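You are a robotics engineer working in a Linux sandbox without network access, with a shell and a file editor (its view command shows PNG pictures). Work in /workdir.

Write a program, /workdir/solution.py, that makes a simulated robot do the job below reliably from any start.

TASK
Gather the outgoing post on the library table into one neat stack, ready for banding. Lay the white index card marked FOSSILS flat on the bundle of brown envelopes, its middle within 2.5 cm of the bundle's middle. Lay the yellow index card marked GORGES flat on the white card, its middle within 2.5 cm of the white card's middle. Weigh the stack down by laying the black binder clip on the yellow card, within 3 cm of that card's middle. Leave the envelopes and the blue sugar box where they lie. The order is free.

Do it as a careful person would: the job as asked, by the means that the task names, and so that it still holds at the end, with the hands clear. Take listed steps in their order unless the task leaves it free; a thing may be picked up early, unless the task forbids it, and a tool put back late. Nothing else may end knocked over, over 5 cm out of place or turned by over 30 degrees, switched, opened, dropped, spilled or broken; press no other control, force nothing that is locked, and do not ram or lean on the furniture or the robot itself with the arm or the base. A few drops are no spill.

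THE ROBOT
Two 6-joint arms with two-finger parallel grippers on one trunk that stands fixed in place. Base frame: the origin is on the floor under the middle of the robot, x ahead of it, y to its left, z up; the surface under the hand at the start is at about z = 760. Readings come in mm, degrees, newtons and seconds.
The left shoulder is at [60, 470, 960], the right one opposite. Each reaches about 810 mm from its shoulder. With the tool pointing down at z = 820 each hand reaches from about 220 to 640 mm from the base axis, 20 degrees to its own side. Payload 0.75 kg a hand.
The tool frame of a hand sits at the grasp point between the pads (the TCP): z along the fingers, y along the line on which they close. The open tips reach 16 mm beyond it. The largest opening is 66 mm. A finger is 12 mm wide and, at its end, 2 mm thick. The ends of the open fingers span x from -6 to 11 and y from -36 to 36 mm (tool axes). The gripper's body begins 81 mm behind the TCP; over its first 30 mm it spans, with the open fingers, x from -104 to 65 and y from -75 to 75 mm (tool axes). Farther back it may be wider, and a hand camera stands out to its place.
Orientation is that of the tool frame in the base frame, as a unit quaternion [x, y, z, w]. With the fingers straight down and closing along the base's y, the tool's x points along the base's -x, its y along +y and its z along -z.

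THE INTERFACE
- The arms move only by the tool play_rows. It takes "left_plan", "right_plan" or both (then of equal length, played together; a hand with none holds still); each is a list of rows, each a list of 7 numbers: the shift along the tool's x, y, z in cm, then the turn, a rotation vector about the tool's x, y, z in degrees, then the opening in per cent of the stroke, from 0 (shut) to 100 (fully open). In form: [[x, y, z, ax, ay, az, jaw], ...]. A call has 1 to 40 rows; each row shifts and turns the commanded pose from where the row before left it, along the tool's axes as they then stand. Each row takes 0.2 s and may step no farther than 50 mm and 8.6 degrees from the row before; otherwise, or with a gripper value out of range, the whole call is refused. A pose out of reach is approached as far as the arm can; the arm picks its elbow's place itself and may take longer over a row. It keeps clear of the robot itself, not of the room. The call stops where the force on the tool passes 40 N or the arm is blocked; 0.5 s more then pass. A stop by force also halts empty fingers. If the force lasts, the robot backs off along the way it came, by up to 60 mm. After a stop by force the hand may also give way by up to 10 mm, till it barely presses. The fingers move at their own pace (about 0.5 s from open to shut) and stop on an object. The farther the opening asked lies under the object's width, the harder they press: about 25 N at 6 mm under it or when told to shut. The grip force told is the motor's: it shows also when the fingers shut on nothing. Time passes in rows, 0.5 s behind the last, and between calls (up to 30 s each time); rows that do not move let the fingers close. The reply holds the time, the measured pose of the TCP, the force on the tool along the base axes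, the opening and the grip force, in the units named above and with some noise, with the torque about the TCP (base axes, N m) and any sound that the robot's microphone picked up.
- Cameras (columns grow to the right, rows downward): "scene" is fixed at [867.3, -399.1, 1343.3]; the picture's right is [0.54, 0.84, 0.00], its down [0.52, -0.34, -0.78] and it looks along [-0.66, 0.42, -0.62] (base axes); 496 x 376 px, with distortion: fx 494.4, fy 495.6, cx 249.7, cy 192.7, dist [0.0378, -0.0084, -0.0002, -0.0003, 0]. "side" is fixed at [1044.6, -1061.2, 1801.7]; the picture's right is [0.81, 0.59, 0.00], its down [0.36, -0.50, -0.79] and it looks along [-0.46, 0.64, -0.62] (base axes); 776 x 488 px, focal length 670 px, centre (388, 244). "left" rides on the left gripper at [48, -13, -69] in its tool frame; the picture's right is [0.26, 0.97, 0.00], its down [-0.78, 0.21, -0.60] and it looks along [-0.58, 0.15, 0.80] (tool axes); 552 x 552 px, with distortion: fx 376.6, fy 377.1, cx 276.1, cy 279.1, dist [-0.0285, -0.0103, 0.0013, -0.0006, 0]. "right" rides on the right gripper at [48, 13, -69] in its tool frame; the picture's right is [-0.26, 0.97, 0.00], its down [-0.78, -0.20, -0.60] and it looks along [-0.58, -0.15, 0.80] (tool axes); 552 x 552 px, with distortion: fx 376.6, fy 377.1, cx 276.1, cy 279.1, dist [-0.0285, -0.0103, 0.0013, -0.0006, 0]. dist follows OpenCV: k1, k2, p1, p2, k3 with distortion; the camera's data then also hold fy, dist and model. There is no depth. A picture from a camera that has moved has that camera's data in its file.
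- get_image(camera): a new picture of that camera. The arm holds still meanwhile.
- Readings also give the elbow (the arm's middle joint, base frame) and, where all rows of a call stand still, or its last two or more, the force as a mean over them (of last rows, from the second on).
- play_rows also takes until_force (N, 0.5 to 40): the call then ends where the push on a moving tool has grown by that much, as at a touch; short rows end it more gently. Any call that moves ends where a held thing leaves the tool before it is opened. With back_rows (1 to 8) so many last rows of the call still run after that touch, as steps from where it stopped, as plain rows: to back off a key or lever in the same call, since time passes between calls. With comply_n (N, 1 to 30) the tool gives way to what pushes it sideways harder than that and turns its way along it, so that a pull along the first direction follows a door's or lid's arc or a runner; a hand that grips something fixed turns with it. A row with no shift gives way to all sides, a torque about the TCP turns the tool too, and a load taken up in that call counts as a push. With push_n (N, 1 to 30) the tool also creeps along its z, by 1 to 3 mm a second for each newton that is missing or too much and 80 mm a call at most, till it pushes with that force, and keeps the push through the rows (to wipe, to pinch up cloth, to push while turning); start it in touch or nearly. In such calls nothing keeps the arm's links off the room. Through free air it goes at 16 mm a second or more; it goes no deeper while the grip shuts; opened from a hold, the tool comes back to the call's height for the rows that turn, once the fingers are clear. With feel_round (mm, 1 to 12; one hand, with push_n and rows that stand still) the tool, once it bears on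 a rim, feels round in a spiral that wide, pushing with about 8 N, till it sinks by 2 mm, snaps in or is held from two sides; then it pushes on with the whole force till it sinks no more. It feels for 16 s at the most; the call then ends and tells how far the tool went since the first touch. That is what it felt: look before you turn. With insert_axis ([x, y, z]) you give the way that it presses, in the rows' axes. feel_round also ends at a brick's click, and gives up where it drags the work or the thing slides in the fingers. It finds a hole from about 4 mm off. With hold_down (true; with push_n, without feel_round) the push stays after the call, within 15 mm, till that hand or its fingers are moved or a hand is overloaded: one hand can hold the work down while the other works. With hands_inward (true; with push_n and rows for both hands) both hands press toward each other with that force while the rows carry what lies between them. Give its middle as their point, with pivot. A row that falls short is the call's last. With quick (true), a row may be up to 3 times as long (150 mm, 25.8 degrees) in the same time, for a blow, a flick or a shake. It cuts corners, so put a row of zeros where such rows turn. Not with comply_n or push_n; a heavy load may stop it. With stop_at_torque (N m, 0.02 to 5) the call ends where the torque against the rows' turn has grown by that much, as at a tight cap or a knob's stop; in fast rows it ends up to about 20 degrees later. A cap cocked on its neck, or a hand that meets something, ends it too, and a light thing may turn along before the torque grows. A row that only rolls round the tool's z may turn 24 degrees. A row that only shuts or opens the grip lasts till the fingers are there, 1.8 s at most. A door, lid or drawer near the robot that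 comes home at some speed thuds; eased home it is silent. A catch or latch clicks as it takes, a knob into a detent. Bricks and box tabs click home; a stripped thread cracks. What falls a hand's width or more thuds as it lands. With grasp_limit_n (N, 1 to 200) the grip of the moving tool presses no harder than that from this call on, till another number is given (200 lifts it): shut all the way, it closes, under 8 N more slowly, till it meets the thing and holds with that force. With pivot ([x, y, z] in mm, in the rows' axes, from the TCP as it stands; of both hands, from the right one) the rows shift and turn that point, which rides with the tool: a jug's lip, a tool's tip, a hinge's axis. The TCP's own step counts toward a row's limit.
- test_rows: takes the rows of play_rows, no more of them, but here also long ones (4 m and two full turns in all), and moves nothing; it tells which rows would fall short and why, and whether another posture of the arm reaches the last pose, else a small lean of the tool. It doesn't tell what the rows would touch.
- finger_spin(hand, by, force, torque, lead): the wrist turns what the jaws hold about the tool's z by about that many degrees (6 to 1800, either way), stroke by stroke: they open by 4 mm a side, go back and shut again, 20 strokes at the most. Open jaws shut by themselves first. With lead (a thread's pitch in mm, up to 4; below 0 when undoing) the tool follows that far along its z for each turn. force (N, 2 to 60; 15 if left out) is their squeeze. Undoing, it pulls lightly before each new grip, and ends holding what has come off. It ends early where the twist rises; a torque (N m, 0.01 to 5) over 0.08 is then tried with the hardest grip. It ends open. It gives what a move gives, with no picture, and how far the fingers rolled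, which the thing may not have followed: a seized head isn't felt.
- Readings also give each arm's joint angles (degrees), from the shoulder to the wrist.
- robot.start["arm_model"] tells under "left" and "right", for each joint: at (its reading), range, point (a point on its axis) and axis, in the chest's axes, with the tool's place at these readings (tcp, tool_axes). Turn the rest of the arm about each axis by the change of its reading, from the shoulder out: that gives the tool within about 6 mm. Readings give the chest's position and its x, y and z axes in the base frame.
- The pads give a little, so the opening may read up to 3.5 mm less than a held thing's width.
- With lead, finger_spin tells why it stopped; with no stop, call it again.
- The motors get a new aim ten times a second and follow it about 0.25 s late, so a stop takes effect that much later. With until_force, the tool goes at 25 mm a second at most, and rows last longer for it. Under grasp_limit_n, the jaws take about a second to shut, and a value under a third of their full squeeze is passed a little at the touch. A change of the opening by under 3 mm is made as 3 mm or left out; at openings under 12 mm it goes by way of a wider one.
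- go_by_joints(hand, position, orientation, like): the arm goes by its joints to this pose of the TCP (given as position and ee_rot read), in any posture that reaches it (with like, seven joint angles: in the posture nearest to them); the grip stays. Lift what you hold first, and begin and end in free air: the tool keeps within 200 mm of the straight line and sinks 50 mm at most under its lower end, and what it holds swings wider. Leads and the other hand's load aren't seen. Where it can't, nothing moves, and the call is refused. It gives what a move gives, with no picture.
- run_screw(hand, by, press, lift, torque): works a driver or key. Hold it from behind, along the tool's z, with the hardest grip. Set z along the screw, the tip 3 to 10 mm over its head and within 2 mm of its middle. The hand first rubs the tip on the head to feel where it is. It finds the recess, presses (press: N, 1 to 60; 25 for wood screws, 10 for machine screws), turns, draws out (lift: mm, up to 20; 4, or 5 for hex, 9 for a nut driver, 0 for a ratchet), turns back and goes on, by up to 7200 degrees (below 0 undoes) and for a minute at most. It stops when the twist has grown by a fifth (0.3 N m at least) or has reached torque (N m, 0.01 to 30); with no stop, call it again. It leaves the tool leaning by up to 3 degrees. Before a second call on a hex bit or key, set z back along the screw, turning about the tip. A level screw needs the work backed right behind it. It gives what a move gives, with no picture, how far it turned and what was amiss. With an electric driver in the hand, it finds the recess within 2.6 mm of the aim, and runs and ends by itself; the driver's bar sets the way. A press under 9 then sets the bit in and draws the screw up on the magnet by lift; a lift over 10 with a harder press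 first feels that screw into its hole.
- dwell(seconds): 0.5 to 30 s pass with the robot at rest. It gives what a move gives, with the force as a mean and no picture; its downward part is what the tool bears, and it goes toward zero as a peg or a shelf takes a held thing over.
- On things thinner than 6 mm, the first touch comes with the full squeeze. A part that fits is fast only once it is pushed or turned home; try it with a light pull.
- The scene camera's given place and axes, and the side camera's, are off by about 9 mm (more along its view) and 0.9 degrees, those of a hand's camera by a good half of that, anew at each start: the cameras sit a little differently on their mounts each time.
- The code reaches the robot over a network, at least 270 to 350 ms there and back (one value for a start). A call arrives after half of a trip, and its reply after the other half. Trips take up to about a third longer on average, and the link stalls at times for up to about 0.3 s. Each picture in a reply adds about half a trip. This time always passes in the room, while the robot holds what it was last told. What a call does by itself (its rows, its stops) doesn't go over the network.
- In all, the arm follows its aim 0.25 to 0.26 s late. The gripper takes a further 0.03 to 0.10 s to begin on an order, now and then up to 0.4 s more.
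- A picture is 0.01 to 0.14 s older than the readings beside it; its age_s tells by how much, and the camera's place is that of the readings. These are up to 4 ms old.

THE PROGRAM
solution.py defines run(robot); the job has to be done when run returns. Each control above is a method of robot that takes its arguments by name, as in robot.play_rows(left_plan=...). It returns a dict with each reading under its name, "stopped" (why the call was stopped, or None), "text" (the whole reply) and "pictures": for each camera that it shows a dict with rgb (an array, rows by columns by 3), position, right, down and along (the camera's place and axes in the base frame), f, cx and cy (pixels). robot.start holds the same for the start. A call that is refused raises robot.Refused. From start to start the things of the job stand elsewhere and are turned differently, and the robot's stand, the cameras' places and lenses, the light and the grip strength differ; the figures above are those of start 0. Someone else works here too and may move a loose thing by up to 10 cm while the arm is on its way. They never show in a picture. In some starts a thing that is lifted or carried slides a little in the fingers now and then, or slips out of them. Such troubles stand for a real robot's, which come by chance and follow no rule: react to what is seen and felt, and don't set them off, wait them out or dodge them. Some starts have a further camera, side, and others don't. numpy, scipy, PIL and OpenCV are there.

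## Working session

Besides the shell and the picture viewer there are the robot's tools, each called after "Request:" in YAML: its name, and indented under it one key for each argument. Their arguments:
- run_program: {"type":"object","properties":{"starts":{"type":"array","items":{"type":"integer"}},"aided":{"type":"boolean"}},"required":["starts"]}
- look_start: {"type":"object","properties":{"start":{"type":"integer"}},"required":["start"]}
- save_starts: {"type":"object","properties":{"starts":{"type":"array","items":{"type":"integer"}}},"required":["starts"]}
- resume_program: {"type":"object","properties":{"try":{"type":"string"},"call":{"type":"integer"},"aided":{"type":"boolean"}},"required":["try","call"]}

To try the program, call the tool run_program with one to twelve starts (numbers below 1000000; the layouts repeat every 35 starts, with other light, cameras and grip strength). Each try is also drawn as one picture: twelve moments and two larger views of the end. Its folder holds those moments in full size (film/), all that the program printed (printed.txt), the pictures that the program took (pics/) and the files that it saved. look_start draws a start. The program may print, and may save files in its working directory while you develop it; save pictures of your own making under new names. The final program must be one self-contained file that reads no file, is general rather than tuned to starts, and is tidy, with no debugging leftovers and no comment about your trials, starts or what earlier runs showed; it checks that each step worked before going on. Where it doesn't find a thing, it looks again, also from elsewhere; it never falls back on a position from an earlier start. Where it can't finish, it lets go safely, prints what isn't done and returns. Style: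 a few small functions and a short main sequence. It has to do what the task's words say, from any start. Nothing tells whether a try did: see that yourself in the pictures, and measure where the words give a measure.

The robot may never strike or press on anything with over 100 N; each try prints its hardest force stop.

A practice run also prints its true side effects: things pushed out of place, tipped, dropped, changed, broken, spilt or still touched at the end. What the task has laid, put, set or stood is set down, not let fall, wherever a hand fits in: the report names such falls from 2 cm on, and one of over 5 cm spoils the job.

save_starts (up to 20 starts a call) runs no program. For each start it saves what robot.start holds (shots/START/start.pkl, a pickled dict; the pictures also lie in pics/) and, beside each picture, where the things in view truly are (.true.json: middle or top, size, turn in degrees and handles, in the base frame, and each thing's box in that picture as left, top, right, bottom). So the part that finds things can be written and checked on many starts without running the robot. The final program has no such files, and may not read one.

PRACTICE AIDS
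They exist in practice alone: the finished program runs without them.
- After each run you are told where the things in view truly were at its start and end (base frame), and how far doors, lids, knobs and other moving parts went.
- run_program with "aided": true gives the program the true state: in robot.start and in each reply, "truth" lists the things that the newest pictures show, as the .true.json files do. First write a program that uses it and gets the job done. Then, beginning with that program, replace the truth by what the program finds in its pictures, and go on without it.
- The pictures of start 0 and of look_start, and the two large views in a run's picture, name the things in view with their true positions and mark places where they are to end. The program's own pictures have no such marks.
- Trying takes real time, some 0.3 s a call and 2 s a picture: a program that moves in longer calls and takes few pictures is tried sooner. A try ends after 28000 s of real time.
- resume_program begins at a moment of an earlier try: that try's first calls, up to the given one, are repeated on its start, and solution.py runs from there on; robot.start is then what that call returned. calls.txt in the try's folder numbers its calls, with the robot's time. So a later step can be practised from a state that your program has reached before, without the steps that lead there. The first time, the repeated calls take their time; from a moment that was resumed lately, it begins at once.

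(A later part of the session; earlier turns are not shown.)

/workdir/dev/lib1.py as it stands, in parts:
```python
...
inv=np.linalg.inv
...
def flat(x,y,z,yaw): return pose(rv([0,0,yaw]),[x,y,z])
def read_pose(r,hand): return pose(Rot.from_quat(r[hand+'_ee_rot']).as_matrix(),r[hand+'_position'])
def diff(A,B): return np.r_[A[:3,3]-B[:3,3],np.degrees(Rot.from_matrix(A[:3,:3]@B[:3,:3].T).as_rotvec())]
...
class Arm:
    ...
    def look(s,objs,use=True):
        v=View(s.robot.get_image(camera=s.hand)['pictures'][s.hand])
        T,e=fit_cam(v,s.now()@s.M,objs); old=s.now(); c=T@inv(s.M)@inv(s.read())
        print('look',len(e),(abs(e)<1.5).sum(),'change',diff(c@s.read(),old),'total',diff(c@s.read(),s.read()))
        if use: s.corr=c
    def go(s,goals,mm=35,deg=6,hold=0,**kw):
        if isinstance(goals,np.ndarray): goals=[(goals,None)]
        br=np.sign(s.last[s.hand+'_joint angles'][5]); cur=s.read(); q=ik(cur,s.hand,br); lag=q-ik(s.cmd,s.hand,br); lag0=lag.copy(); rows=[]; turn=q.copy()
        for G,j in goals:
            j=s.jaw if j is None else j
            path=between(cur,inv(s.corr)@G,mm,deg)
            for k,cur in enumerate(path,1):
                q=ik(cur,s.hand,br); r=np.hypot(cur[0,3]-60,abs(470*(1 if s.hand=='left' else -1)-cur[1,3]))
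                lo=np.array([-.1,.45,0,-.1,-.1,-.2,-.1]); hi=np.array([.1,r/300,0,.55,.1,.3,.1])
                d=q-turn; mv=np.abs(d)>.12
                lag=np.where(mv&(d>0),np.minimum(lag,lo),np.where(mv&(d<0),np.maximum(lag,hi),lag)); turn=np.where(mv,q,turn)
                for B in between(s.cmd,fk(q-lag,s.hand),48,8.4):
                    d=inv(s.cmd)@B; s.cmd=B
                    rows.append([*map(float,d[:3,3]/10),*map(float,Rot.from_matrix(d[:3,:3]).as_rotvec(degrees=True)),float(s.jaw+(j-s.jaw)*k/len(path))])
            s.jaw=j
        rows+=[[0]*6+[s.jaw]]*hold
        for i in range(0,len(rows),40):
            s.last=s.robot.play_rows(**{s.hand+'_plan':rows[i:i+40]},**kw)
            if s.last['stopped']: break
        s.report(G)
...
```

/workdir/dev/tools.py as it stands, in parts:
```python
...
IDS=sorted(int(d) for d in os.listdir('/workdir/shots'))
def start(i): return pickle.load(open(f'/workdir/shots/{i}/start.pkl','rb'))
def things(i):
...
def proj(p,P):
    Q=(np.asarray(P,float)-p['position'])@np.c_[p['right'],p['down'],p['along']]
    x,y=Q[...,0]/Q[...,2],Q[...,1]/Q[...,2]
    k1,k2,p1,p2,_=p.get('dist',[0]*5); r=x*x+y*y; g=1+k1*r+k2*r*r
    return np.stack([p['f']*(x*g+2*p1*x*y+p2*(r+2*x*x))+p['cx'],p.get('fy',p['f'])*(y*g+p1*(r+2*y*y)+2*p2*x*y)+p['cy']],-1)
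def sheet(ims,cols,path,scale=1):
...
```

View /tmp/a.png

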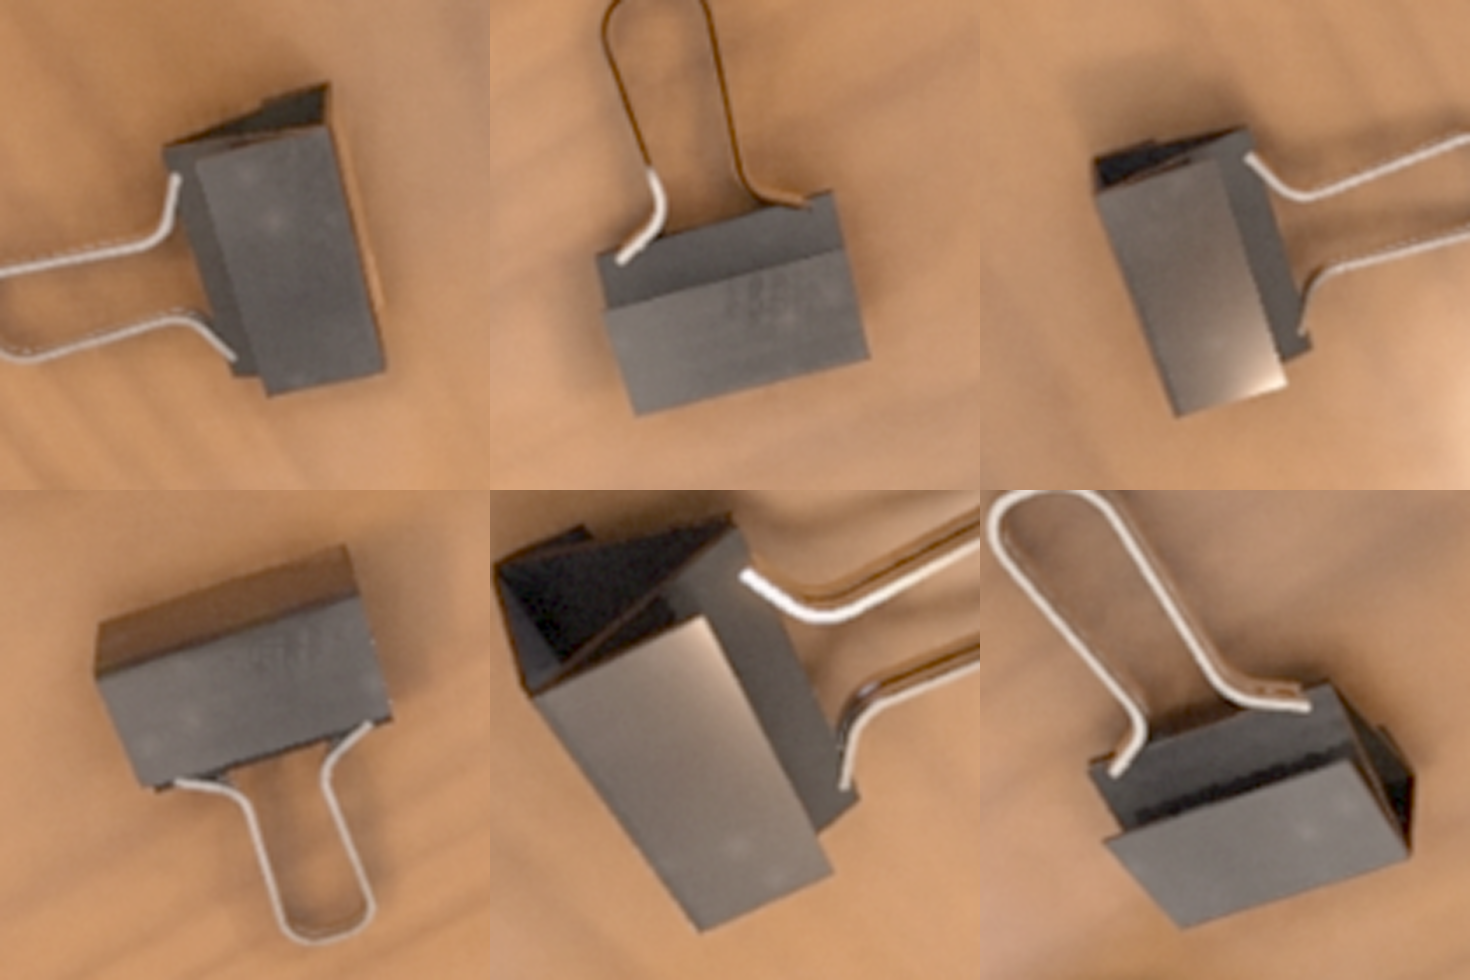

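```bash
cd /workdir/dev
cat > p1.py <<'E'
"""Stacks two index cards and a binder clip on a bundle of envelopes.

Lengths are in mm, angles in degrees, poses are 4 x 4 matrices. A thing's frame
lies in the middle of its top face, with x along its length.
"""
from itertools import product

import cv2
import numpy as np
from numpy.linalg import inv, norm, solve
from scipy import ndimage
from scipy.spatial.transform import Rotation

TABLE = 760
HANDS = ('right', 'left')
CARDS = ('white', 'yellow')
SIZE = {'white': (127, 76, 0), 'yellow': (127, 76, 0), 'bundle': (222, 112, 0),
        'box': (112, 170, 54), 'clip': (32, 19, 17)}
HEIGHT = {'white': 55.5, 'yellow': 55.5, 'bundle': 14, 'box': 54, 'clip': 17}
FINGERTIP = np.array([[12.9, 42.5, -4.3], [9.15, 33, 15.7], [-1.25, 33, 15.7], [-7.7, 34.6, -4.3]])


# ---------------------------------------------------------------- geometry

def pose(x=0, y=0, z=0, rx=0, ry=0, rz=0):
    """The pose with this position and rotation vector."""
    T = np.eye(4)
    T[:3, :3] = cv2.Rodrigues(np.radians([rx, ry, rz]))[0]
    T[:3, 3] = x, y, z
    return T


def parts(T):
    """The position and rotation vector of a pose."""
    return np.r_[T[:3, 3], Rotation.from_matrix(T[:3, :3]).as_rotvec(degrees=True)]


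def apply(T, points):
    return np.asarray(points, float) @ T[:3, :3].T + T[:3, 3]


def corners(name):
    length, width, height = SIZE[name]
    return np.array(list(product((-length / 2, length / 2), (-width / 2, width / 2), (-height, 0.0))))


def jacobian(function, x):
    value = function(x)
    return np.array([(function(x + 0.01 * axis) - value) / 0.01 for axis in np.eye(len(x))]).T


def side(hand):
    return 1 if hand == 'right' else -1


TOOL_AHEAD = pose(ry=90)


def forward(q, hand):
    """The tool's pose at the six joint angles q. The left arm mirrors the right one."""
    mirror = np.diag([1, side(hand), 1, 1])
    return (mirror @ pose(60, -470, 960, rz=q[0]) @ pose(ry=q[1] - 78.69) @ pose(305.9, ry=q[2] - 11.31)
            @ pose(300, rx=q[3]) @ pose(ry=q[4]) @ pose(200, rx=q[5]) @ TOOL_AHEAD @ mirror)


def inverse(T, hand, bend):
    """Joint angles for a tool pose, the wrist bent to the side 'bend'; NaN where out of reach."""
    mirror = np.diag([1, side(hand), 1, 1])
    T = mirror @ T @ mirror
    wrist = T[:3, 3] - 200 * T[:3, 2] - [60, -470, 960]
    reach, upper, lower = norm(wrist), 305.9, 300
    if not 10 < reach < upper + lower:
        return np.full(6, np.nan)
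    turn = np.degrees(np.arctan2(wrist[1], wrist[0]))
    rise = np.degrees(np.arcsin(wrist[2] / reach))
    up = rise + np.degrees(np.arccos((upper ** 2 + reach ** 2 - lower ** 2) / (2 * upper * reach)))
    down = rise - np.degrees(np.arccos((lower ** 2 + reach ** 2 - upper ** 2) / (2 * lower * reach)))
    W = inv(pose(rz=turn) @ pose(ry=-down)) @ T @ inv(TOOL_AHEAD)
    wrist_angles = np.degrees([np.arctan2(bend * W[1, 0], -bend * W[2, 0]), bend * np.arccos(np.clip(W[0, 0], -1, 1)),
                               np.arctan2(bend * W[0, 1], bend * W[0, 2])])
    return np.r_[turn, 78.69 - up, 11.31 + up - down, wrist_angles]


# ---------------------------------------------------------------- pictures

class View:
    """A picture, with a map for each thing: 1 its colour, 0 something that may cover it, -1 elsewhere."""

    def __init__(self, picture):
        self.rgb = picture['rgb'].astype(np.float32)
        self.focal = np.array([picture['f'], picture.get('fy', picture['f'])])
        self.centre = np.array([picture['cx'], picture['cy']])
        self.dist = picture.get('dist', np.zeros(5))
        r, g, b = cv2.GaussianBlur(self.rgb, (0, 0), 0.7).transpose(2, 0, 1)
        wood = np.median(np.r_[r[(r > 1.8 * b) & (r > 1.4 * g) & (r > 50)], 120])
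        bright = np.maximum(r, np.maximum(g, b)) + 1
        colourful = 1 - np.minimum(r, np.minimum(g, b)) / bright
        hue = (g - b) / np.maximum(r - b, 8)
        white = (colourful < 0.2) & (bright > 140)
        yellow = (hue > 0.74) & (colourful > 0.18) & (g > 110) & (r > 0.85 * g)
        brown = (hue > 0.5) & (hue < 0.74) & (colourful > 0.3) & (colourful < 0.65) & (bright > 70)
        blue = (b > 1.25 * r) & (b > r + 12)
        dark = (r < 0.8 * wood) & (r - b < 0.3 * wood) & ~blue & ~white
        blobs = ndimage.label(ndimage.binary_opening(dark, iterations=2, border_value=1))[0]
        arm = np.isin(blobs, np.r_[blobs[[0, -1]].ravel(), blobs[:, [0, -1]].ravel()]) & (blobs > 0)
        cover = ndimage.binary_dilation(arm, iterations=2)
        masks = {'white': (white, cover | yellow), 'yellow': (yellow, cover), 'clip': (dark & ~cover, cover),
                 'bundle': (brown, cover | white | yellow), 'box': (blue, cover | white | yellow),
                 'fingers': (dark, False)}
        self.maps = {name: np.where(own, 1, np.where(hidden, 0, -1)).astype(np.float32)
                     for name, (own, hidden) in masks.items()}

    def project(self, points):
        """Pixels of points that are given in the camera's frame."""
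        x, y = np.moveaxis(points[..., :2] / np.maximum(points[..., 2:], 1), -1, 0)
        k1, k2, p1, p2, _ = self.dist
        r = np.minimum(x * x + y * y, 2)
        gain = 1 + k1 * r + k2 * r * r
        bent = [x * gain + 2 * p1 * x * y + p2 * (r + 2 * x * x), y * gain + 2 * p2 * x * y + p1 * (r + 2 * y * y)]
        return np.clip(np.stack(bent, -1) * self.focal + self.centre, -1e4, 1e4)

    def sample(self, image, pixels):
        return cv2.remap(image, pixels.astype(np.float32), None, cv2.INTER_LINEAR)

    def search(self, name, guess, radius):
        """Slides and turns a thing's silhouette in the plane of the guess; gives the best score and pose."""
        cell = np.sqrt(SIZE[name][0] * SIZE[name][1]) / 24 + 0.5
        half = int(0.75 * max(SIZE[name]) / cell) + 8
        steps = cell * np.arange(-int(radius / cell) - half, int(radius / cell) + half + 1)
        x, y = np.meshgrid(steps, steps)
        evidence = self.sample(self.maps[name], self.project(apply(guess, np.dstack([x, y, 0 * x]))))
        distance = np.hypot(x, y) / radius
        penalty = np.where(distance > 1, 9, 0.05 * distance)
        eye = inv(guess)[:3, 3]
        best = -np.inf, guess
        for yaw in range(-90, 90, 5):
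            points = apply(pose(rz=yaw), corners(name))
            shadow = (points[:, :2] - points[:, 2:] * eye[:2] / max(eye[2], 0.3 * norm(eye))) / cell + half
            inside = np.zeros((2 * half + 1,) * 2, np.float32)
            cv2.fillConvexPoly(inside, cv2.convexHull(np.int32(16 * shadow)), 1, shift=4)
            ring = cv2.dilate(inside, np.ones((7, 7))) - inside
            score = cv2.filter2D(evidence, -1, inside / inside.sum() - ring / ring.sum()) - penalty - abs(yaw) / 4000
            at = np.unravel_index(score.argmax(), score.shape)
            if score[at] > best[0]:
                best = score[at], guess @ pose(x[at], y[at], rz=yaw)
        return best

    def outline(self, name, T):
        """Points along the silhouette of a thing at pose T, and its direction at each."""
        points, directions = [], []
        for body in (FINGERTIP, FINGERTIP * [1, -1, 1]) if name == 'fingers' else (corners(name),):
            hull = body[cv2.convexHull(np.float32(self.project(apply(T, body))), returnPoints=False).ravel()]
            for a, b in zip(hull, np.roll(hull, -1, 0)):
                points.append(np.linspace(a, b, 24)[2:-2])
                directions.append(np.tile((b - a) / norm(b - a), (20, 1)))
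        return np.vstack(points), np.vstack(directions)

    def edges(self, name, T, reach):
        """Outline points that have an edge within reach (pixels), with that edge's place and normal."""
        points, directions = self.outline(name, T)
        pixels = self.project(apply(T, points))
        normals = (self.project(apply(T, points + directions)) - pixels)[:, ::-1] * [1, -1]
        normals /= norm(normals, axis=1, keepdims=True) + 1e-9
        offsets = np.arange(-reach - 6, reach + 6.1, 0.5)
        rays = pixels[:, None] + offsets[:, None] * normals[:, None]
        drop = ndimage.correlate1d(self.sample(self.maps[name], rays), np.r_[[0.1] * 10, 0, [-0.1] * 10])
        at = (drop - 0.004 * abs(offsets))[:, 12:-12].argmax(1) + 12
        each = np.arange(len(at))
        colours = self.sample(self.rgb, rays)[each[:, None], at[:, None] + np.arange(-7, 8)]
        outside = colours[:, -3:].mean(1, keepdims=True)
        contrast = colours[:, :3].mean(1, keepdims=True) - outside
        share = np.clip(((colours - outside) * contrast).sum(2) / ((contrast ** 2).sum(2) + 1e-6), 0, 1)
        pixels += (offsets[at] + (share.sum(1) - 7.5) / 2)[:, None] * normals
        found = drop[each, at] > 1.25
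        return points[found], pixels[found], normals[found], len(points)

    def align(self, name, T, spread):
        """Fits a pose to the edges. Gives it, the matched share of the outline, and the weighted edge errors."""
        x = np.zeros(6)
        for reach in (40, 24, 12, 6, 3)[2 if name == 'clip' else 0:]:
            points, pixels, normals, count = self.edges(name, T @ pose(*x), reach)

            def errors(x):
                return ((self.project(apply(T @ pose(*x), points)) - pixels) * normals).sum(1)

            for _ in range(5):
                scale = max(reach / 6, 1)
                weights = 1 / np.hypot(errors(x), scale) / 2
                J, e = jacobian(errors, x) * weights[:, None], errors(x) * weights
                x = x - solve(J.T @ J + inv(spread), J.T @ e + solve(spread, x))
        good = abs(errors(x)) < 2
        return T @ pose(*x), good.sum() / count, lambda T2: (errors(parts(inv(T) @ T2)) * weights)[good]


# ---------------------------------------------------------------- world model

JOINT_ERROR = 1.5, 0.8, 0.9, 4, 2, 1
POSTURE_ERROR = 1.5, 1.5, 1.5, 0.4, 0.4, 0.4
LYING = 40, 40, 0.5, 0.2, 0.2, 20
HELD = 8, 8, 1, 1.5, 1.5, 6


class World:
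    """A Kalman filter over the poses of the things, the cameras and the arms' reading errors."""

    def __init__(self, robot):
        self.robot, self.reading = robot, robot.start
        self.frames, self.slots, self.x, self.P = {}, {}, np.zeros(0), np.zeros((0, 0))
        pictures = robot.start['pictures']
        self.fixed = [camera for camera in pictures if camera not in HANDS]
        for hand in HANDS:
            self.put(hand + ' joints', None, JOINT_ERROR)
            self.put(hand + ' tool', None, (2, 2, 2, 1, 1, 1))
            self.put(hand + ' posture', None, POSTURE_ERROR)
        for camera, picture in pictures.items():
            T = pose(*picture['position'])
            T[:3, :3] = Rotation.from_matrix(np.c_[picture['right'], picture['down'], picture['along']]).as_matrix()
            if camera in HANDS:
                self.put(camera, inv(self.read(camera)) @ T, (4, 4, 6, 0.4, 0.4, 0.4), camera)
            else:
                self.put(camera, T, (8, 8, 15, 0.9, 0.9, 0.9))

    def put(self, name, T, sigma, hand=None):
        """Starts an estimate afresh: at pose T in the base frame, or in the frame of the hand that bears it."""
        if name not in self.slots:
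            self.slots[name] = slice(len(self.x), len(self.x) + 6)
            self.x, self.P = np.pad(self.x, (0, 6)), np.pad(self.P, (0, 6))
        self.frames[name] = T, hand
        self.fade(name, 0, sigma)

    def fade(self, name, keep, sigma):
        slot = self.slots[name]
        self.x[slot] *= keep
        self.P[slot] *= keep
        self.P[:, slot] *= keep
        self.P[slot, slot] += (1 - keep ** 2) * np.diag(np.square(sigma))

    def joints(self, hand):
        return np.delete(self.reading[hand + '_joint angles'], 2)

    def read(self, hand):
        turn = Rotation.from_quat(self.reading[hand + '_ee_rot']).as_rotvec(degrees=True)
        return pose(*self.reading[hand + '_position'], *turn)

    def tool_error(self, hand, x):
        return pose(*(x[self.slots[hand + ' tool']] + x[self.slots[hand + ' posture']]))

    def tool(self, hand, x=None):
        """Where the tool truly is."""
        x, q = self.x if x is None else x, self.joints(hand)
        shift = forward(q + x[self.slots[hand + ' joints']], hand) @ inv(forward(q, hand))
        return shift @ self.read(hand) @ self.tool_error(hand, x)

    def joints_for(self, T, hand, bend):
        """The joint readings at which the tool truly is at T."""
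        return inverse(T @ inv(self.tool_error(hand, self.x)), hand, bend) - self.x[self.slots[hand + ' joints']]

    def where(self, name, x=None):
        x = self.x if x is None else x
        T, hand = self.frames[name]
        T = T @ pose(*x[self.slots[name]])
        return self.tool(hand, x) @ T if hand else T

    def relative(self, camera, name, x):
        thing = self.tool(camera, x) if name == 'fingers' else self.where(name, x)
        return inv(self.where(camera, x)) @ thing

    def fused(self, camera, name, errors):
        """The state and covariance after a measurement, and how surprising that was."""
        x = self.x
        for _ in range(2):
            H = jacobian(lambda x: errors(self.relative(camera, name, x)), x)
            miss = errors(self.relative(camera, name, x)) + H @ (self.x - x)
            S = H @ self.P @ H.T + np.eye(len(miss))
            gain = solve(S, H @ self.P).T
            x = self.x - gain @ miss
        return x, self.P - gain @ S @ gain.T, miss @ solve(S, miss)

    def observe(self, view, camera, name, radius=130):
        """Looks for a thing near where it was. Gives the share of its outline that was seen."""
        guess = self.relative(camera, name, self.x)
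        H = jacobian(lambda x: parts(inv(guess) @ self.relative(camera, name, x)), self.x)
        spread = H @ self.P @ H.T + np.diag([100, 100, 1, 0.1, 0.1, 25])
        score, guess = (2, guess) if name == 'fingers' else view.search(name, guess, radius)
        if score < 0.6:
            return 0
        seen, share, errors = view.align(name, guess, spread)
        self.last = score, share, seen
        if share < 0.25:
            return 0
        x, P, surprise = self.fused(camera, name, errors)
        self.last += (surprise - errors(seen) @ errors(seen),)
        if surprise - errors(seen) @ errors(seen) > 40 and name != 'fingers':
            if share < 0.5:
                return 0
            dx, dy, _, _, _, yaw = parts(inv(self.relative(camera, name, self.x)) @ seen)
            T, hand = self.frames[name]
            self.put(name, T @ pose(*self.x[self.slots[name]]) @ pose(dx, dy, rz=yaw), HELD if hand else LYING, hand)
            x, P, _ = self.fused(camera, name, errors)
        self.x, self.P = x, P
        return share
E
cat > t12.py <<'E'
import sys,time
from tools import *
from p1 import *
np.set_printoptions(suppress=True,linewidth=200,precision=1)
class R: pass
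def truth(i):
    T=things(i); o={}
    for k,v in T.items():
        o[k]=pose(*v['centre'][:2],TABLE+HEIGHT[k],rz=v['yaw']+(90 if k=='box' else 0))
    o['clip']=o['clip']@pose(0,-16.5)
    return o
if __name__=='__main__':
  for i in (list(map(int,sys.argv[1:])) or IDS):
    r=R(); r.start=start(i); w=World(r); t=truth(i); out=f'{i:2d} '
    for cam in ('scene','side'):
        v=View(r.start['pictures'][cam]); C=w.where(cam)
        for n in ('yellow','white','box','bundle','clip'):
            G=inv(C)@t[n]
            sc,T=v.search(n,G,40)
            T2,sh,_=v.align(n,T,np.diag([400,400,100,1,1,25]))
            sc2,T3=v.search(n,inv(C)@pose(*(t['yellow'][:2,3]-[40,60]),TABLE+HEIGHT[n]),500)
            far=norm((inv(T)@T3)[:2,3])>30
            out+=f'{n[:2]} {sc:.1f}/{sh:.1f}'+(f'!{sc2:.1f}' if far else '    ')+' '
        out+='| '
    print(out)
E
time python3 t12.py
```

```text
 0 ye 1.8/1.0     wh 1.5/0.8     bo 0.8/0.3     bu 1.7/1.0     cl 1.5/1.0     | ye 1.8/1.0     wh 1.5/0.8     bo 0.7/0.1     bu 1.8/0.9     cl 1.3/1.0     | 
 1 ye 1.9/1.0     wh 1.6/0.8     bo 0.8/0.2     bu 1.7/1.0     cl 1.5/1.0     | ye 1.9/1.0     wh 1.5/0.7     bo 0.7/0.2!0.7 bu 1.7/1.0     cl 1.4/0.9     | 
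 2 ye 1.8/1.0     wh 1.6/0.8     bo 0.6/0.2!0.8 bu 1.5/0.9     cl 1.3/0.8     | ye 2.0/1.0     wh 1.6/0.8     bo 0.9/0.3     bu 1.8/1.0     cl 1.5/0.8     | 
 3 ye 1.7/1.0     wh 1.4/0.8     bo 0.7/0.1     bu 1.8/1.0     cl 1.5/1.0     | ye 2.0/1.0     wh 1.6/0.8     bo 0.9/0.3     bu 1.8/1.0     cl 1.6/0.8     | 
 4 ye 1.9/1.0     wh 1.6/0.8     bo 0.8/0.5     bu 1.9/1.0     cl 0.0/0.0!0.5 | ye 1.7/1.0     wh 1.4/0.8     bo 0.7/0.1     bu 1.9/0.9     cl 1.5/1.0     | 
 5 ye 1.9/1.0     wh 1.5/0.8     bo 0.9/0.4     bu 1.7/0.9     cl 1.5/1.0     | ye 1.8/1.0     wh 1.5/0.8     bo 0.7/0.1     bu 1.7/0.9     cl 1.2/0.8     | 
 6 ye 1.9/1.0     wh 1.6/0.8     bo 0.9/0.5     bu 1.8/0.9     cl 1.4/1.0     | ye 1.6/0.7     wh 1.4/0.8     bo 0.7/0.1     bu 1.8/0.9     cl 1.5/0.9     | 
 7 ye 1.9/1.0     wh 1.4/0.8     bo 1.0/0.3     bu 1.7/1.0     cl 1.5/1.0     | ye 1.9/1.0     wh 1.6/0.8     bo 0.8/0.2     bu 1.8/1.0     cl 1.7/0.9     | 
 8 ye 1.9/1.0     wh 1.5/0.8     bo 0.7/0.0     bu 1.5/0.8     cl 1.4/1.0     | ye 1.8/1.0     wh 1.5/0.8     bo 0.8/0.3     bu 1.5/0.7     cl 1.6/0.9     | 
 9 ye 1.8/1.0     wh 1.7/0.9     bo 0.7/0.2!0.6 bu 1.5/0.9     cl 1.2/0.9!1.2 | ye 1.7/1.0     wh 1.6/0.8     bo 0.9/0.4     bu 1.7/1.0     cl 1.6/0.9     | 
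10 ye 1.8/1.0     wh 1.5/0.9     bo 0.7/0.2     bu 1.4/0.8     cl 0.1/0.0!0.6 | ye 1.8/1.0     wh 1.5/0.8     bo 0.7/0.1     bu 1.6/1.0     cl 0.1/0.0!1.0 | 
11 ye 1.9/1.0     wh 1.6/0.8     bo 0.8/0.3     bu 1.7/1.0     cl 1.4/0.9     | ye 1.9/1.0     wh 1.5/0.8     bo 0.9/0.2     bu 1.8/0.9     cl 1.2/0.8     | 
12 ye 1.8/1.0     wh 1.4/0.8     bo 0.7/0.3     bu 1.8/1.0     cl 1.7/0.9     | ye 1.9/1.0     wh 1.5/0.8     bo 0.8/0.2     bu 1.5/0.8     cl 1.6/0.9     | 
13 ye 1.8/1.0     wh 1.5/0.8     bo 0.8/0.1     bu 1.8/1.0     cl 0.5/0.3     | ye 1.8/1.0     wh 1.6/0.8     bo 0.8/0.2     bu 1.7/1.0     cl 1.3/0.6     | 
14 ye 1.8/1.0     wh 1.5/0.8     bo 0.9/0.3     bu 1.8/1.0     cl 0.4/0.4!1.3 | ye 1.8/1.0     wh 1.5/0.8     bo 0.7/0.2!0.8 bu 1.3/0.8     cl 1.6/0.9     | 
15 ye 1.8/1.0     wh 1.5/0.8     bo 0.7/0.2     bu 1.7/1.0     cl 0.8/0.6!1.1 | ye 1.8/1.0     wh 1.5/0.8     bo 0.8/0.3     bu 1.7/0.9     cl 1.6/0.9     | 
16 ye 1.9/1.0     wh 1.6/0.8     bo 0.8/0.3     bu 1.7/0.9     cl 1.5/1.0     | ye 1.9/1.0     wh 1.5/0.8     bo 0.8/0.4     bu 1.7/0.9     cl 1.6/0.9     | 
17 ye 1.9/1.0     wh 1.5/0.8     bo 0.9/0.3     bu 1.8/1.0     cl 0.1/0.0!1.0 | ye 1.8/1.0     wh 1.5/0.8     bo 0.7/0.2     bu 1.8/1.0     cl 0.5/0.3!0.8 | 
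18 ye 1.8/1.0     wh 1.5/0.8     bo 0.6/0.1     bu 1.4/0.7     cl 1.5/0.9     | ye 1.9/1.0     wh 1.5/0.8     bo 0.9/0.3     bu 1.3/0.7     cl 0.7/0.6!1.1 | 
19 ye 1.9/1.0     wh 1.5/0.8     bo 1.0/0.6     bu 1.6/1.0     cl 0.5/0.4!0.8 | ye 1.9/1.0     wh 1.6/0.8     bo 0.8/0.2     bu 1.7/1.0     cl 1.5/0.9     | 
20 ye 1.8/1.0     wh 1.5/0.8     bo 0.9/0.3     bu 1.5/0.8     cl 1.1/0.9     | ye 1.8/1.0     wh 1.6/0.9     bo 0.6/0.3     bu 1.7/1.0     cl 1.4/0.9     | 
21 ye 1.7/1.0     wh 1.6/0.9     bo 0.6/0.0!0.7 bu 1.5/0.9     cl 0.7/0.6!1.4 | ye 1.8/1.0     wh 1.6/0.8     bo 0.7/0.2     bu 1.1/0.9     cl 1.2/0.7!1.1 | 
22 ye 1.8/1.0     wh 1.5/0.8     bo 0.9/0.3     bu 1.7/1.0     cl 0.4/0.0!1.2 | ye 1.8/1.0     wh 1.5/0.8     bo 0.8/0.2     bu 1.7/1.0     cl 1.6/1.0     | 
23 ye 1.9/1.0     wh 1.5/0.8     bo 0.9/0.4     bu 1.3/0.6     cl 1.4/1.0     | ye 1.8/1.0     wh 1.5/0.8     bo 0.6/0.2     bu 1.5/0.9     cl 1.3/0.8     | 
24 ye 1.9/1.0     wh 1.5/0.8     bo 0.9/0.3     bu 1.5/0.8     cl 1.3/1.0     | ye 1.9/0.9     wh 1.5/0.8     bo 0.8/0.2     bu 1.8/1.0     cl 1.6/1.0     | 
25 ye 1.8/1.0     wh 1.3/0.8     bo 0.7/0.2     bu 1.6/0.9     cl 1.2/0.5     | ye 1.9/1.0     wh 1.6/0.8     bo 0.8/0.4     bu 1.7/0.9     cl 0.2/0.2!0.9 | 
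26 ye 1.8/1.0     wh 1.6/0.8     bo 0.9/0.4     bu 1.6/1.0     cl 1.4/0.9     | ye 1.9/1.0     wh 1.6/0.8     bo 0.7/0.1     bu 1.7/1.0     cl 0.4/0.2!0.9 | 
27 ye 1.8/1.0     wh 1.5/0.8     bo 0.9/0.3     bu 1.8/1.0     cl 1.3/0.9     | ye 1.8/1.0     wh 1.6/0.9     bo 0.8/0.4     bu 1.6/0.9     cl 1.4/0.9     | 
28 ye 1.9/1.0     wh 1.5/0.8     bo 1.0/0.6     bu 1.7/0.9     cl 1.4/1.0     | ye 1.8/1.0     wh 1.5/0.8     bo 0.7/0.1     bu 1.8/0.9     cl 1.4/0.8     | 
29 ye 1.9/1.0     wh 1.6/0.8     bo 1.0/0.6     bu 1.8/1.0     cl 0.7/0.4!1.0 | ye 1.8/1.0     wh 1.6/0.8     bo 0.7/0.3!0.8 bu 1.7/0.9     cl 1.6/0.8     | 
30 ye 1.7/1.0     wh 1.5/0.8     bo 0.7/0.1     bu 1.7/0.9     cl 1.5/1.0     | ye 1.7/1.0     wh 1.5/0.8     bo 0.7/0.2     bu 1.7/1.0     cl 1.4/0.9     | 
31 ye 1.8/1.0     wh 1.5/0.8     bo 0.9/0.2     bu 1.3/0.7     cl 1.2/0.8     | ye 1.7/1.0     wh 1.2/0.6     bo 0.7/0.2     bu 1.5/0.8     cl 1.4/1.0!1.5 | 
32 ye 1.9/1.0     wh 1.6/0.8     bo 1.0/0.4     bu 1.4/0.8     cl 1.2/0.8     | ye 1.9/1.0     wh 1.6/0.8     bo 0.8/0.4     bu 1.5/0.8     cl 1.4/1.0     | 
33 ye 1.8/1.0     wh 1.5/0.8     bo 0.9/0.4     bu 1.7/1.0     cl 1.3/0.8     | ye 1.9/1.0     wh 1.5/0.8     bo 0.9/0.4     bu 1.9/1.0     cl 1.3/0.9     | 
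34 ye 1.8/1.0     wh 1.5/0.8     bo 0.7/0.2     bu 1.7/0.9     cl 1.1/0.6     | ye 1.8/1.0     wh 1.4/0.7     bo 0.7/0.1     bu 1.7/1.0     cl 1.2/0.7!1.5 | 
35 ye 1.7/1.0     wh 1.5/0.8     bo 0.8/0.4     bu 1.8/1.0     cl 1.6/1.0     | ye 1.9/1.0     wh 1.5/0.8     bo 1.1/0.6     bu 1.8/0.9     cl 1.4/0.9     | 
39 ye 1.7/1.0     wh 1.5/0.8     bo 0.8/0.1     bu 1.6/0.9     cl 0.9/0.4     | ye 1.9/1.0     wh 1.5/0.8     bo 0.6/0.4     bu 1.2/0.6     cl 1.6/0.9     | 
44 ye 1.8/1.0     wh 1.4/0.8     bo 0.7/0.0     bu 1.8/0.9     cl 1.2/0.8     | ye 1.8/1.0     wh 1.6/0.8     bo 0.8/0.5     bu 1.7/1.0     cl 1.6/1.0     | 
45 ye 1.7/1.0     wh 1.5/0.8     bo 0.6/0.0     bu 1.7/1.0     cl 1.3/0.8     | ye 1.7/1.0     wh 1.4/0.8     bo 0.7/0.2     bu 1.5/0.9     cl 0.1/0.1!1.2 | 
48 ye 1.8/1.0     wh 1.6/0.8     bo 0.9/0.2     bu 1.7/1.0     cl 1.2/0.7     | ye 1.7/1.0     wh 1.4/0.8     bo 0.7/0.2     bu 1.5/0.8     cl 0.9/0.4!1.3 | 
real	1m54.952s
user	1m54.063s
sys	0m1.059s
```

```bash
cd /workdir/dev; cat > t13.py <<'E'
from t12 import *
ims=[]
def col(v):
    o=np.zeros(v.rgb.shape,np.uint8)+90
    o[v.maps['clip']==0]=(0,0,0); o[v.maps['clip']==1]=(255,0,0); o[v.maps['box']==1]=(0,0,255); o[v.maps['bundle']==1]=(160,120,40); o[v.maps['white']==1]=255; o[v.maps['yellow']==1]=(255,255,0)
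    return o
if __name__=='__main__':
  for i,cam in [(0,'scene'),(2,'scene'),(21,'scene'),(31,'side'),(34,'side'),(14,'scene')]:
    r=R(); r.start=start(i); w=World(r); t=truth(i); v=View(r.start['pictures'][cam]); C=w.where(cam)
    sc2,T3=v.search('clip',inv(C)@pose(*(t['yellow'][:2,3]-[40,60]),777),500)
    im=r.start['pictures'][cam]['rgb'].copy(); cv2.circle(im,tuple(v.project(T3[:3,3]).astype(int).tolist()),14,(0,255,0),1)
    a,b=im,col(v)
    if cam=='side': a,b=a[56:-56,140:-140],b[56:-56,140:-140]
    ims+=[a,b]
  sheet(ims,4,'/tmp/a.png',0.9)
E
python3 t13.py
```

```text
(no output)
```

View /tmp/a.png

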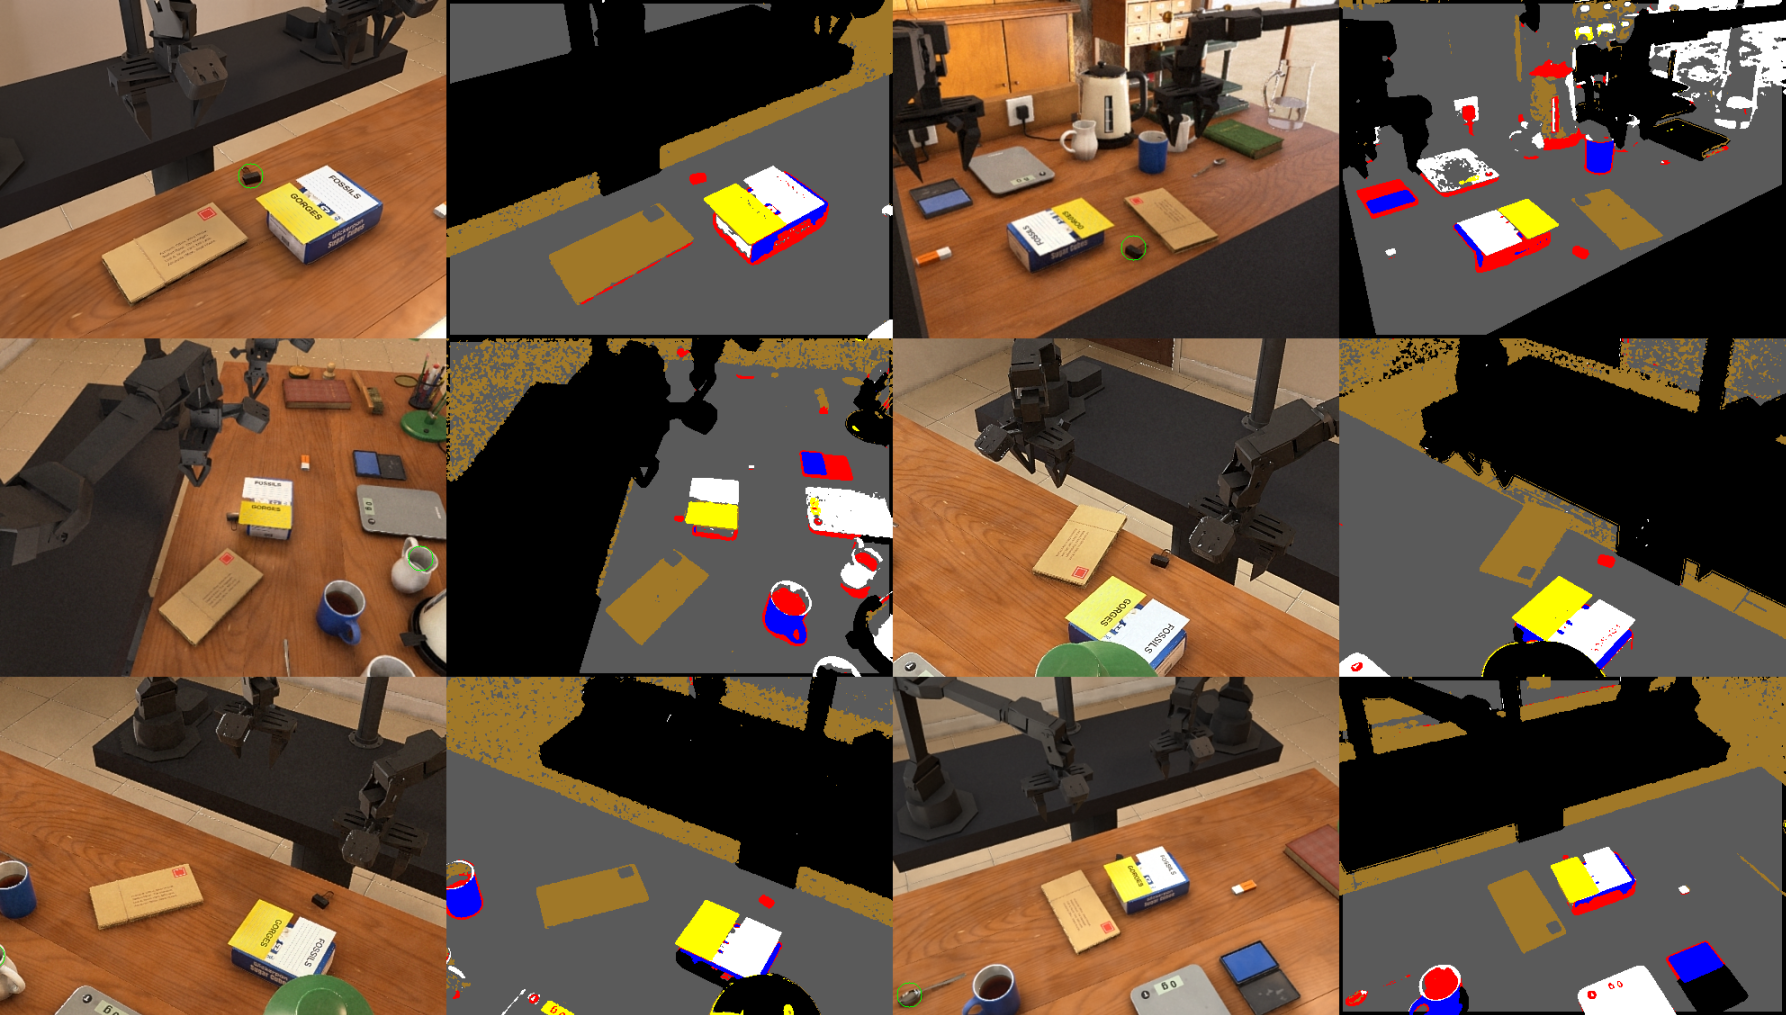

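```bash
cd /workdir/dev; python3 - <<'E'
s=open('p1.py').read()
s=s.replace("""        masks = {'white': (white, cover | yellow), 'yellow': (yellow, cover), 'clip': (dark & ~cover, cover),
                 'bundle': (brown, cover | white | yellow), 'box': (blue, cover | white | yellow),
                 'fingers': (dark, False)}
""","""        masks = {'white': (white, cover | yellow), 'yellow': (yellow, cover), 'fingers': (dark, False),
                 'bundle': (brown, cover | white | yellow), 'clip': (dark & ~cover, cover | pale),
                 'box': (pale & ~white & ~cover, cover | white | yellow)}
""")
s=s.replace("""        blue = (b > 1.25 * r) & (b > r + 12)
        dark = (r < 0.8 * wood) & (r - b < 0.3 * wood) & ~blue & ~white
""","""        pale = r - b < 0.3 * wood
        dark = pale & (bright < 0.8 * wood) & (b < np.maximum(1.25 * r, r + 12)) & ~white
""")
open('p1.py','w').write(s)
E
cat > t14.py <<'E'
from t12 import *
from multiprocessing import Pool
def locate(w,name,views,centre,radius):
    G=pose(*centre[:2],TABLE+HEIGHT[name])
    sc,T=max(((lambda s,T:(s,w.where(c)@T))(*v.search(name,inv(w.where(c))@G,radius)) for c,v in views.items()),key=lambda a:a[0])
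    w.put(name,T,LYING); return sc
def one(i):
    r=R(); r.start=start(i); w=World(r); t=truth(i); out=f'{i:2d} '; t0=time.time()
    views={c:View(p) for c,p in r.start['pictures'].items() if not(c=='side' and i%2)}
    for h in HANDS: out+=f'{w.observe(views[h],h,"fingers"):.1f} '
    for n in ('yellow','white','box','bundle','clip'):
        sc=locate(w,n,views,*(([400,-200],900) if n=='yellow' else (w.where('yellow')[:3,3],dict(white=200,box=150).get(n,350))))
        out+=f'| {n[:2]} {sc:.1f} '
        for c in sorted(views,key=lambda c:c in HANDS):
            w.last=(); s=w.observe(views[c],c,n); out+=f'{min(9,int(s*10))}'+('!' if len(w.last)>3 and w.last[3]>40 else '')
        d=parts(inv(inv(w.where('yellow'))@w.where(n))@inv(t['yellow'])@t[n]) 
        A=w.where(n); a=np.degrees(np.arctan2(A[1,0],A[0,0])-np.arctan2(t[n][1,0],t[n][0,0]))
        e=A[:2,3]-t[n][:2,3]-(0 if n=='yellow' else w.where('yellow')[:2,3]-t['yellow'][:2,3])
        out+=f' {e[0]:3.0f} {e[1]:3.0f} {(a+90)%180-90:3.0f}'
    return out+f' {time.time()-t0:.1f}s'
if __name__=='__main__':
    cv2.setNumThreads(1)
    for o in Pool(2).map(one,list(map(int,sys.argv[1:])) or IDS): print(o)
E
export OMP_NUM_THREADS=1 OPENBLAS_NUM_THREADS=1; time python3 t14.py
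```

```text
 0 0.8 0.7 | ye 1.8 9900   8   7   0| wh 1.5 8804  -0   0   1| bo 1.1 7500  -2   2   2| bu 1.7 9880   6  -4   1| cl 1.5 9900   2  -4  -4 4.9s
 1 0.8 0.7 | ye 1.8 944  -3  -6  -1| wh 1.5 806   1  -1  -0| bo 0.9 603  -1  -2   0| bu 1.7 990   1  -2   0| cl 1.5 90!9   1  -1   1 3.9s
 2 0.8 0.7 | ye 1.9 9900  -1   1  -0| wh 1.6 8800   0  -1  -0| bo 1.0 0400  -3  -4   0| bu 1.7 8970   1   0  -0| cl 1.4 8700   1  -1   0 4.8s
 3 0.7 0.8 | ye 1.7 920  -5  -7  -0| wh 1.4 803   1  -1  -1| bo 0.9 500  -3   2   1| bu 1.7 990  -2  -1   0| cl 1.4 990  -0  -1  -1 3.9s
 4 0.7 0.8 | ye 1.9 9900   1  -6   0| wh 1.5 8807   1  -0  -1| bo 0.9 5500  -3  -1   1| bu 1.8 9870   1   1  -1| cl 1.5 0970!  -0  -0   1 5.0s
 5 0.8 0.7 | ye 1.8 907  -1  -5  -1| wh 1.6 808   1  -1  -1| bo 1.1 502  -3  -3  -0| bu 1.7 990  -3   2  -1| cl 1.4 990  -2   1  -2 4.0s
 6 0.8 0.8 | ye 1.9 9700  -4   6   0| wh 1.4 8707  -1  -1   1| bo 1.1 60!00  -5  -1   2| bu 1.7 9940   1  -0   1| cl 1.5 9900  -0  -1   1 4.9s
 7 0.8 0.7 | ye 1.9 900  -2  -1   0| wh 1.4 800  -1  -2   0| bo 1.0 400  -4  -6   1| bu 1.7 960   2   2   1| cl 1.5 900   1   1  -1 3.7s
 8 0.7 0.8 | ye 1.9 9908  -3  -4   0| wh 1.5 8808   0  -1   0| bo 1.0 4703  -2  -1   1| bu 1.5 8760   2  -3   0| cl 1.6 9978   1  -0   1 5.2s
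 9 0.8 0.8 | ye 1.7 990   1   0  -1| wh 1.6 880  -1  -1  -0| bo 0.9 20!0 -27 -21  -1| bu 1.7 990  -0  -0  -0| cl 1.0 800   1  -1   1 3.9s
10 0.6 0.7 | ye 1.9 9950  -2  -5   0| wh 1.5 8805  -1  -1   1| bo 1.1 0600  -5  -0   1| bu 1.6 7990  -1  -0   0| cl 1.2 0306!  -3  -1  -2 5.0s
11 0.8 0.8 | ye 1.9 907   4   5   0| wh 1.5 808  -0  -1   0| bo 1.0 503   0  -2   1| bu 1.7 990  -3  -2  -0| cl 1.5 900   1  -1   0 3.8s
12 0.8 0.7 | ye 1.9 9903  -1  -0  -0| wh 1.4 8804   1  -1  -1| bo 1.0 2300  -2 -12  -0| bu 1.7 9890  -1   4  -0| cl 1.6 9800   2   4   0 4.8s
13 0.8 0.8 | ye 1.8 950   4 -12  -0| wh 1.4 800   0  -1   1| bo 0.9 500  -4   2   3| bu 1.7 990  -2   1   0| cl 1.5 45!0  10  -0  -5 3.7s
14 0.7 0.7 | ye 1.8 9940   0   0  -1| wh 1.5 8802   0  -1  -0| bo 1.0 50!00  -2  -3   1| bu 1.7 9790  -2  -1  -0| cl 1.5 0900  -0   3   4 4.9s
15 0.7 0.7 | ye 1.8 904  -0  -9   0| wh 1.5 807   1   0  -1| bo 1.1 503  -1   0   2| bu 1.7 990  -2  -3  -1| cl 1.0 600  -1  -1  20 3.9s
16 0.8 0.7 | ye 1.9 9905  -3  -1   0| wh 1.5 8808  -0  -1  -0| bo 1.1 7303  -4  -1   1| bu 1.7 8960   1   0  -0| cl 1.6 9908   1  -1  -1 5.2s
17 0.8 0.8 | ye 1.9 904   6  -1   1| wh 1.5 808  -2  -1   1| bo 1.0 603  -6  -1   1| bu 1.7 990   1  -1   1| cl 1.3 009  -3  -0   0 3.9s
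18 0.7 0.7 | ye 1.8 9900  -7  -6   0| wh 1.5 8808  -0  -1   0| bo 1.1 6603  -2  -1   1| bu 1.5 7690   1   0   0| cl 1.3 9600   3   1   1 5.0s
19 0.7 0.7 | ye 1.8 900   7   7   0| wh 1.5 800  -1  -1   1| bo 1.1 600   0  -2   3| bu 1.7 950   3   2  -1| cl 0.8 500 163 -27 -88 3.7s
20 0.7 0.8 | ye 1.9 9903   6  -2   0| wh 1.5 8808  -0  -1  -0| bo 1.1 5300  -2  -4  -2| bu 1.6 8990  -1   3   0| cl 1.5 8800   1   1  -9 5.0s
21 0.8 0.8 | ye 1.7 974  -6  -5  -1| wh 1.5 806   1  -0  -1| bo 0.9 400  -1   3   0| bu 1.6 990  -0  -1   0| cl 1.4 58!0!  -0  -3  -0 3.9s
22 0.7 0.7 | ye 1.8 9904  13   3  -0| wh 1.5 8807  -0  -1   0| bo 1.2 5600  -2  -1   2| bu 1.7 9960   1  -2  -1| cl 1.6 0980   5  -3   1 4.8s
23 0.7 0.7 | ye 1.9 950  -5  -1  -1| wh 1.5 806   0  -1   0| bo 1.1 500  -2  -4  -0| bu 1.5 670  -3   3  -0| cl 1.5 800   2   1  13 3.6s
24 0.7 0.8 | ye 1.9 9907  -0   3  -0| wh 1.5 8708   0  -1  -0| bo 0.9 4200!  -1 -10   0| bu 1.6 8940  -1   1  -0| cl 1.4 9900!  -2  -1   0 5.0s
25 0.8 0.7 | ye 1.8 906  -6   8  -1| wh 1.3 807   1  -0  -1| bo 0.7 003   1  -2  -3| bu 1.6 960  -2   0  -0| cl 1.2 500   2   4  -1 3.9s
26 0.7 0.7 | ye 1.8 9940   3  -0  -1| wh 1.6 8805   1  -1  -1| bo 1.0 5500  -2  -2  -1| bu 1.8 9990  -3  -2  -1| cl 1.5 80!00   3   3   3 5.0s
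27 0.7 0.7 | ye 1.8 903   9  -9   0| wh 1.5 807  -1  -0   1| bo 1.1 500  -4  -3   1| bu 1.7 990   3  -1   1| cl 1.3 900!   1  -4   1 3.8s
28 0.7 0.8 | ye 1.8 9947  -3  -3   0| wh 1.5 8808  -0  -1   0| bo 1.1 5302  -2  -3  -0| bu 1.7 9760   2  -1  -0| cl 1.5 9700   2  -2  -7 5.1s
29 0.8 0.8 | ye 2.0 900  -1  -3   0| wh 1.5 807   0  -1  -0| bo 1.1 600  -1   0   1| bu 1.7 990   2   0  -1| cl 1.3 58!0   1   1   2 3.9s
30 0.7 0.5 | ye 1.8 9907  -1   1   1| wh 1.5 8708  -1  -1   1| bo 1.0 5003  -3  -2   2| bu 1.7 9990   1   0  -0| cl 1.5 9906  -1  -3   0 5.2s
31 0.8 0.7 | ye 1.8 900   9  -0  -1| wh 1.5 806   1  -1  -0| bo 1.0 500  -2  -3  -1| bu 1.3 740   2   1  -0| cl 1.5 900   2   2  -9 3.8s
32 0.7 0.8 | ye 1.8 9900  -6   2   0| wh 1.5 8803   0  -1  -0| bo 1.0 6400  -1  -2  -1| bu 1.4 7860   2   4  -1| cl 1.5 9900   0   3   1 5.0s
33 0.7 0.8 | ye 1.8 940   0 -11   0| wh 1.5 808   0  -1  -1| bo 1.0 500  -3  -2  -0| bu 1.7 990   1  -0   1| cl 1.4 800   4  -2   2 3.9s
34 0.8 0.7 | ye 1.9 9930   8   3  -0| wh 1.5 8707  -0  -1   0| bo 1.1 6300  -4  -1   2| bu 1.8 9970   1   2   0| cl 1.3 6950!   1   1   1 5.1s
35 0.8 0.8 | ye 1.7 905  -5  -2  -0| wh 1.5 808   1  -1  -1| bo 1.1 600   0  -1   2| bu 1.7 990   4  -2   0| cl 1.6 900!   2  -2  -6 3.8s
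39 0.7 0.7 | ye 1.7 900   1   7   0| wh 1.5 806   1  -1  -2| bo 0.9 603  -0   0   1| bu 1.6 880   2  -1  -1| cl 1.5 58!9  -3   0   1 4.0s
44 0.8 0.8 | ye 1.8 9970  -8   7  -0| wh 1.5 8850  -1  -1   0| bo 0.9 45!00 -17 -16  -0| bu 1.8 9990  -1   0   0| cl 1.4 8900  -0  -2   5 5.0s
45 0.6 0.6 | ye 1.7 940   8 -16  -1| wh 1.5 804   1  -0  -0| bo 0.9 500  -2 -12  -0| bu 1.7 960  -3   0  -0| cl 1.1 800  -2  -1  -1 3.8s
48 0.8 0.7 | ye 1.9 9900  -3   5   0| wh 1.6 8805  -0  -1   0| bo 0.9 0000  -7  -5   0| bu 1.7 9840   0   5   0| cl 1.2 6200  -0   4  20 4.9s
real	1m29.237s
user	2m54.248s
sys	0m1.493s
```

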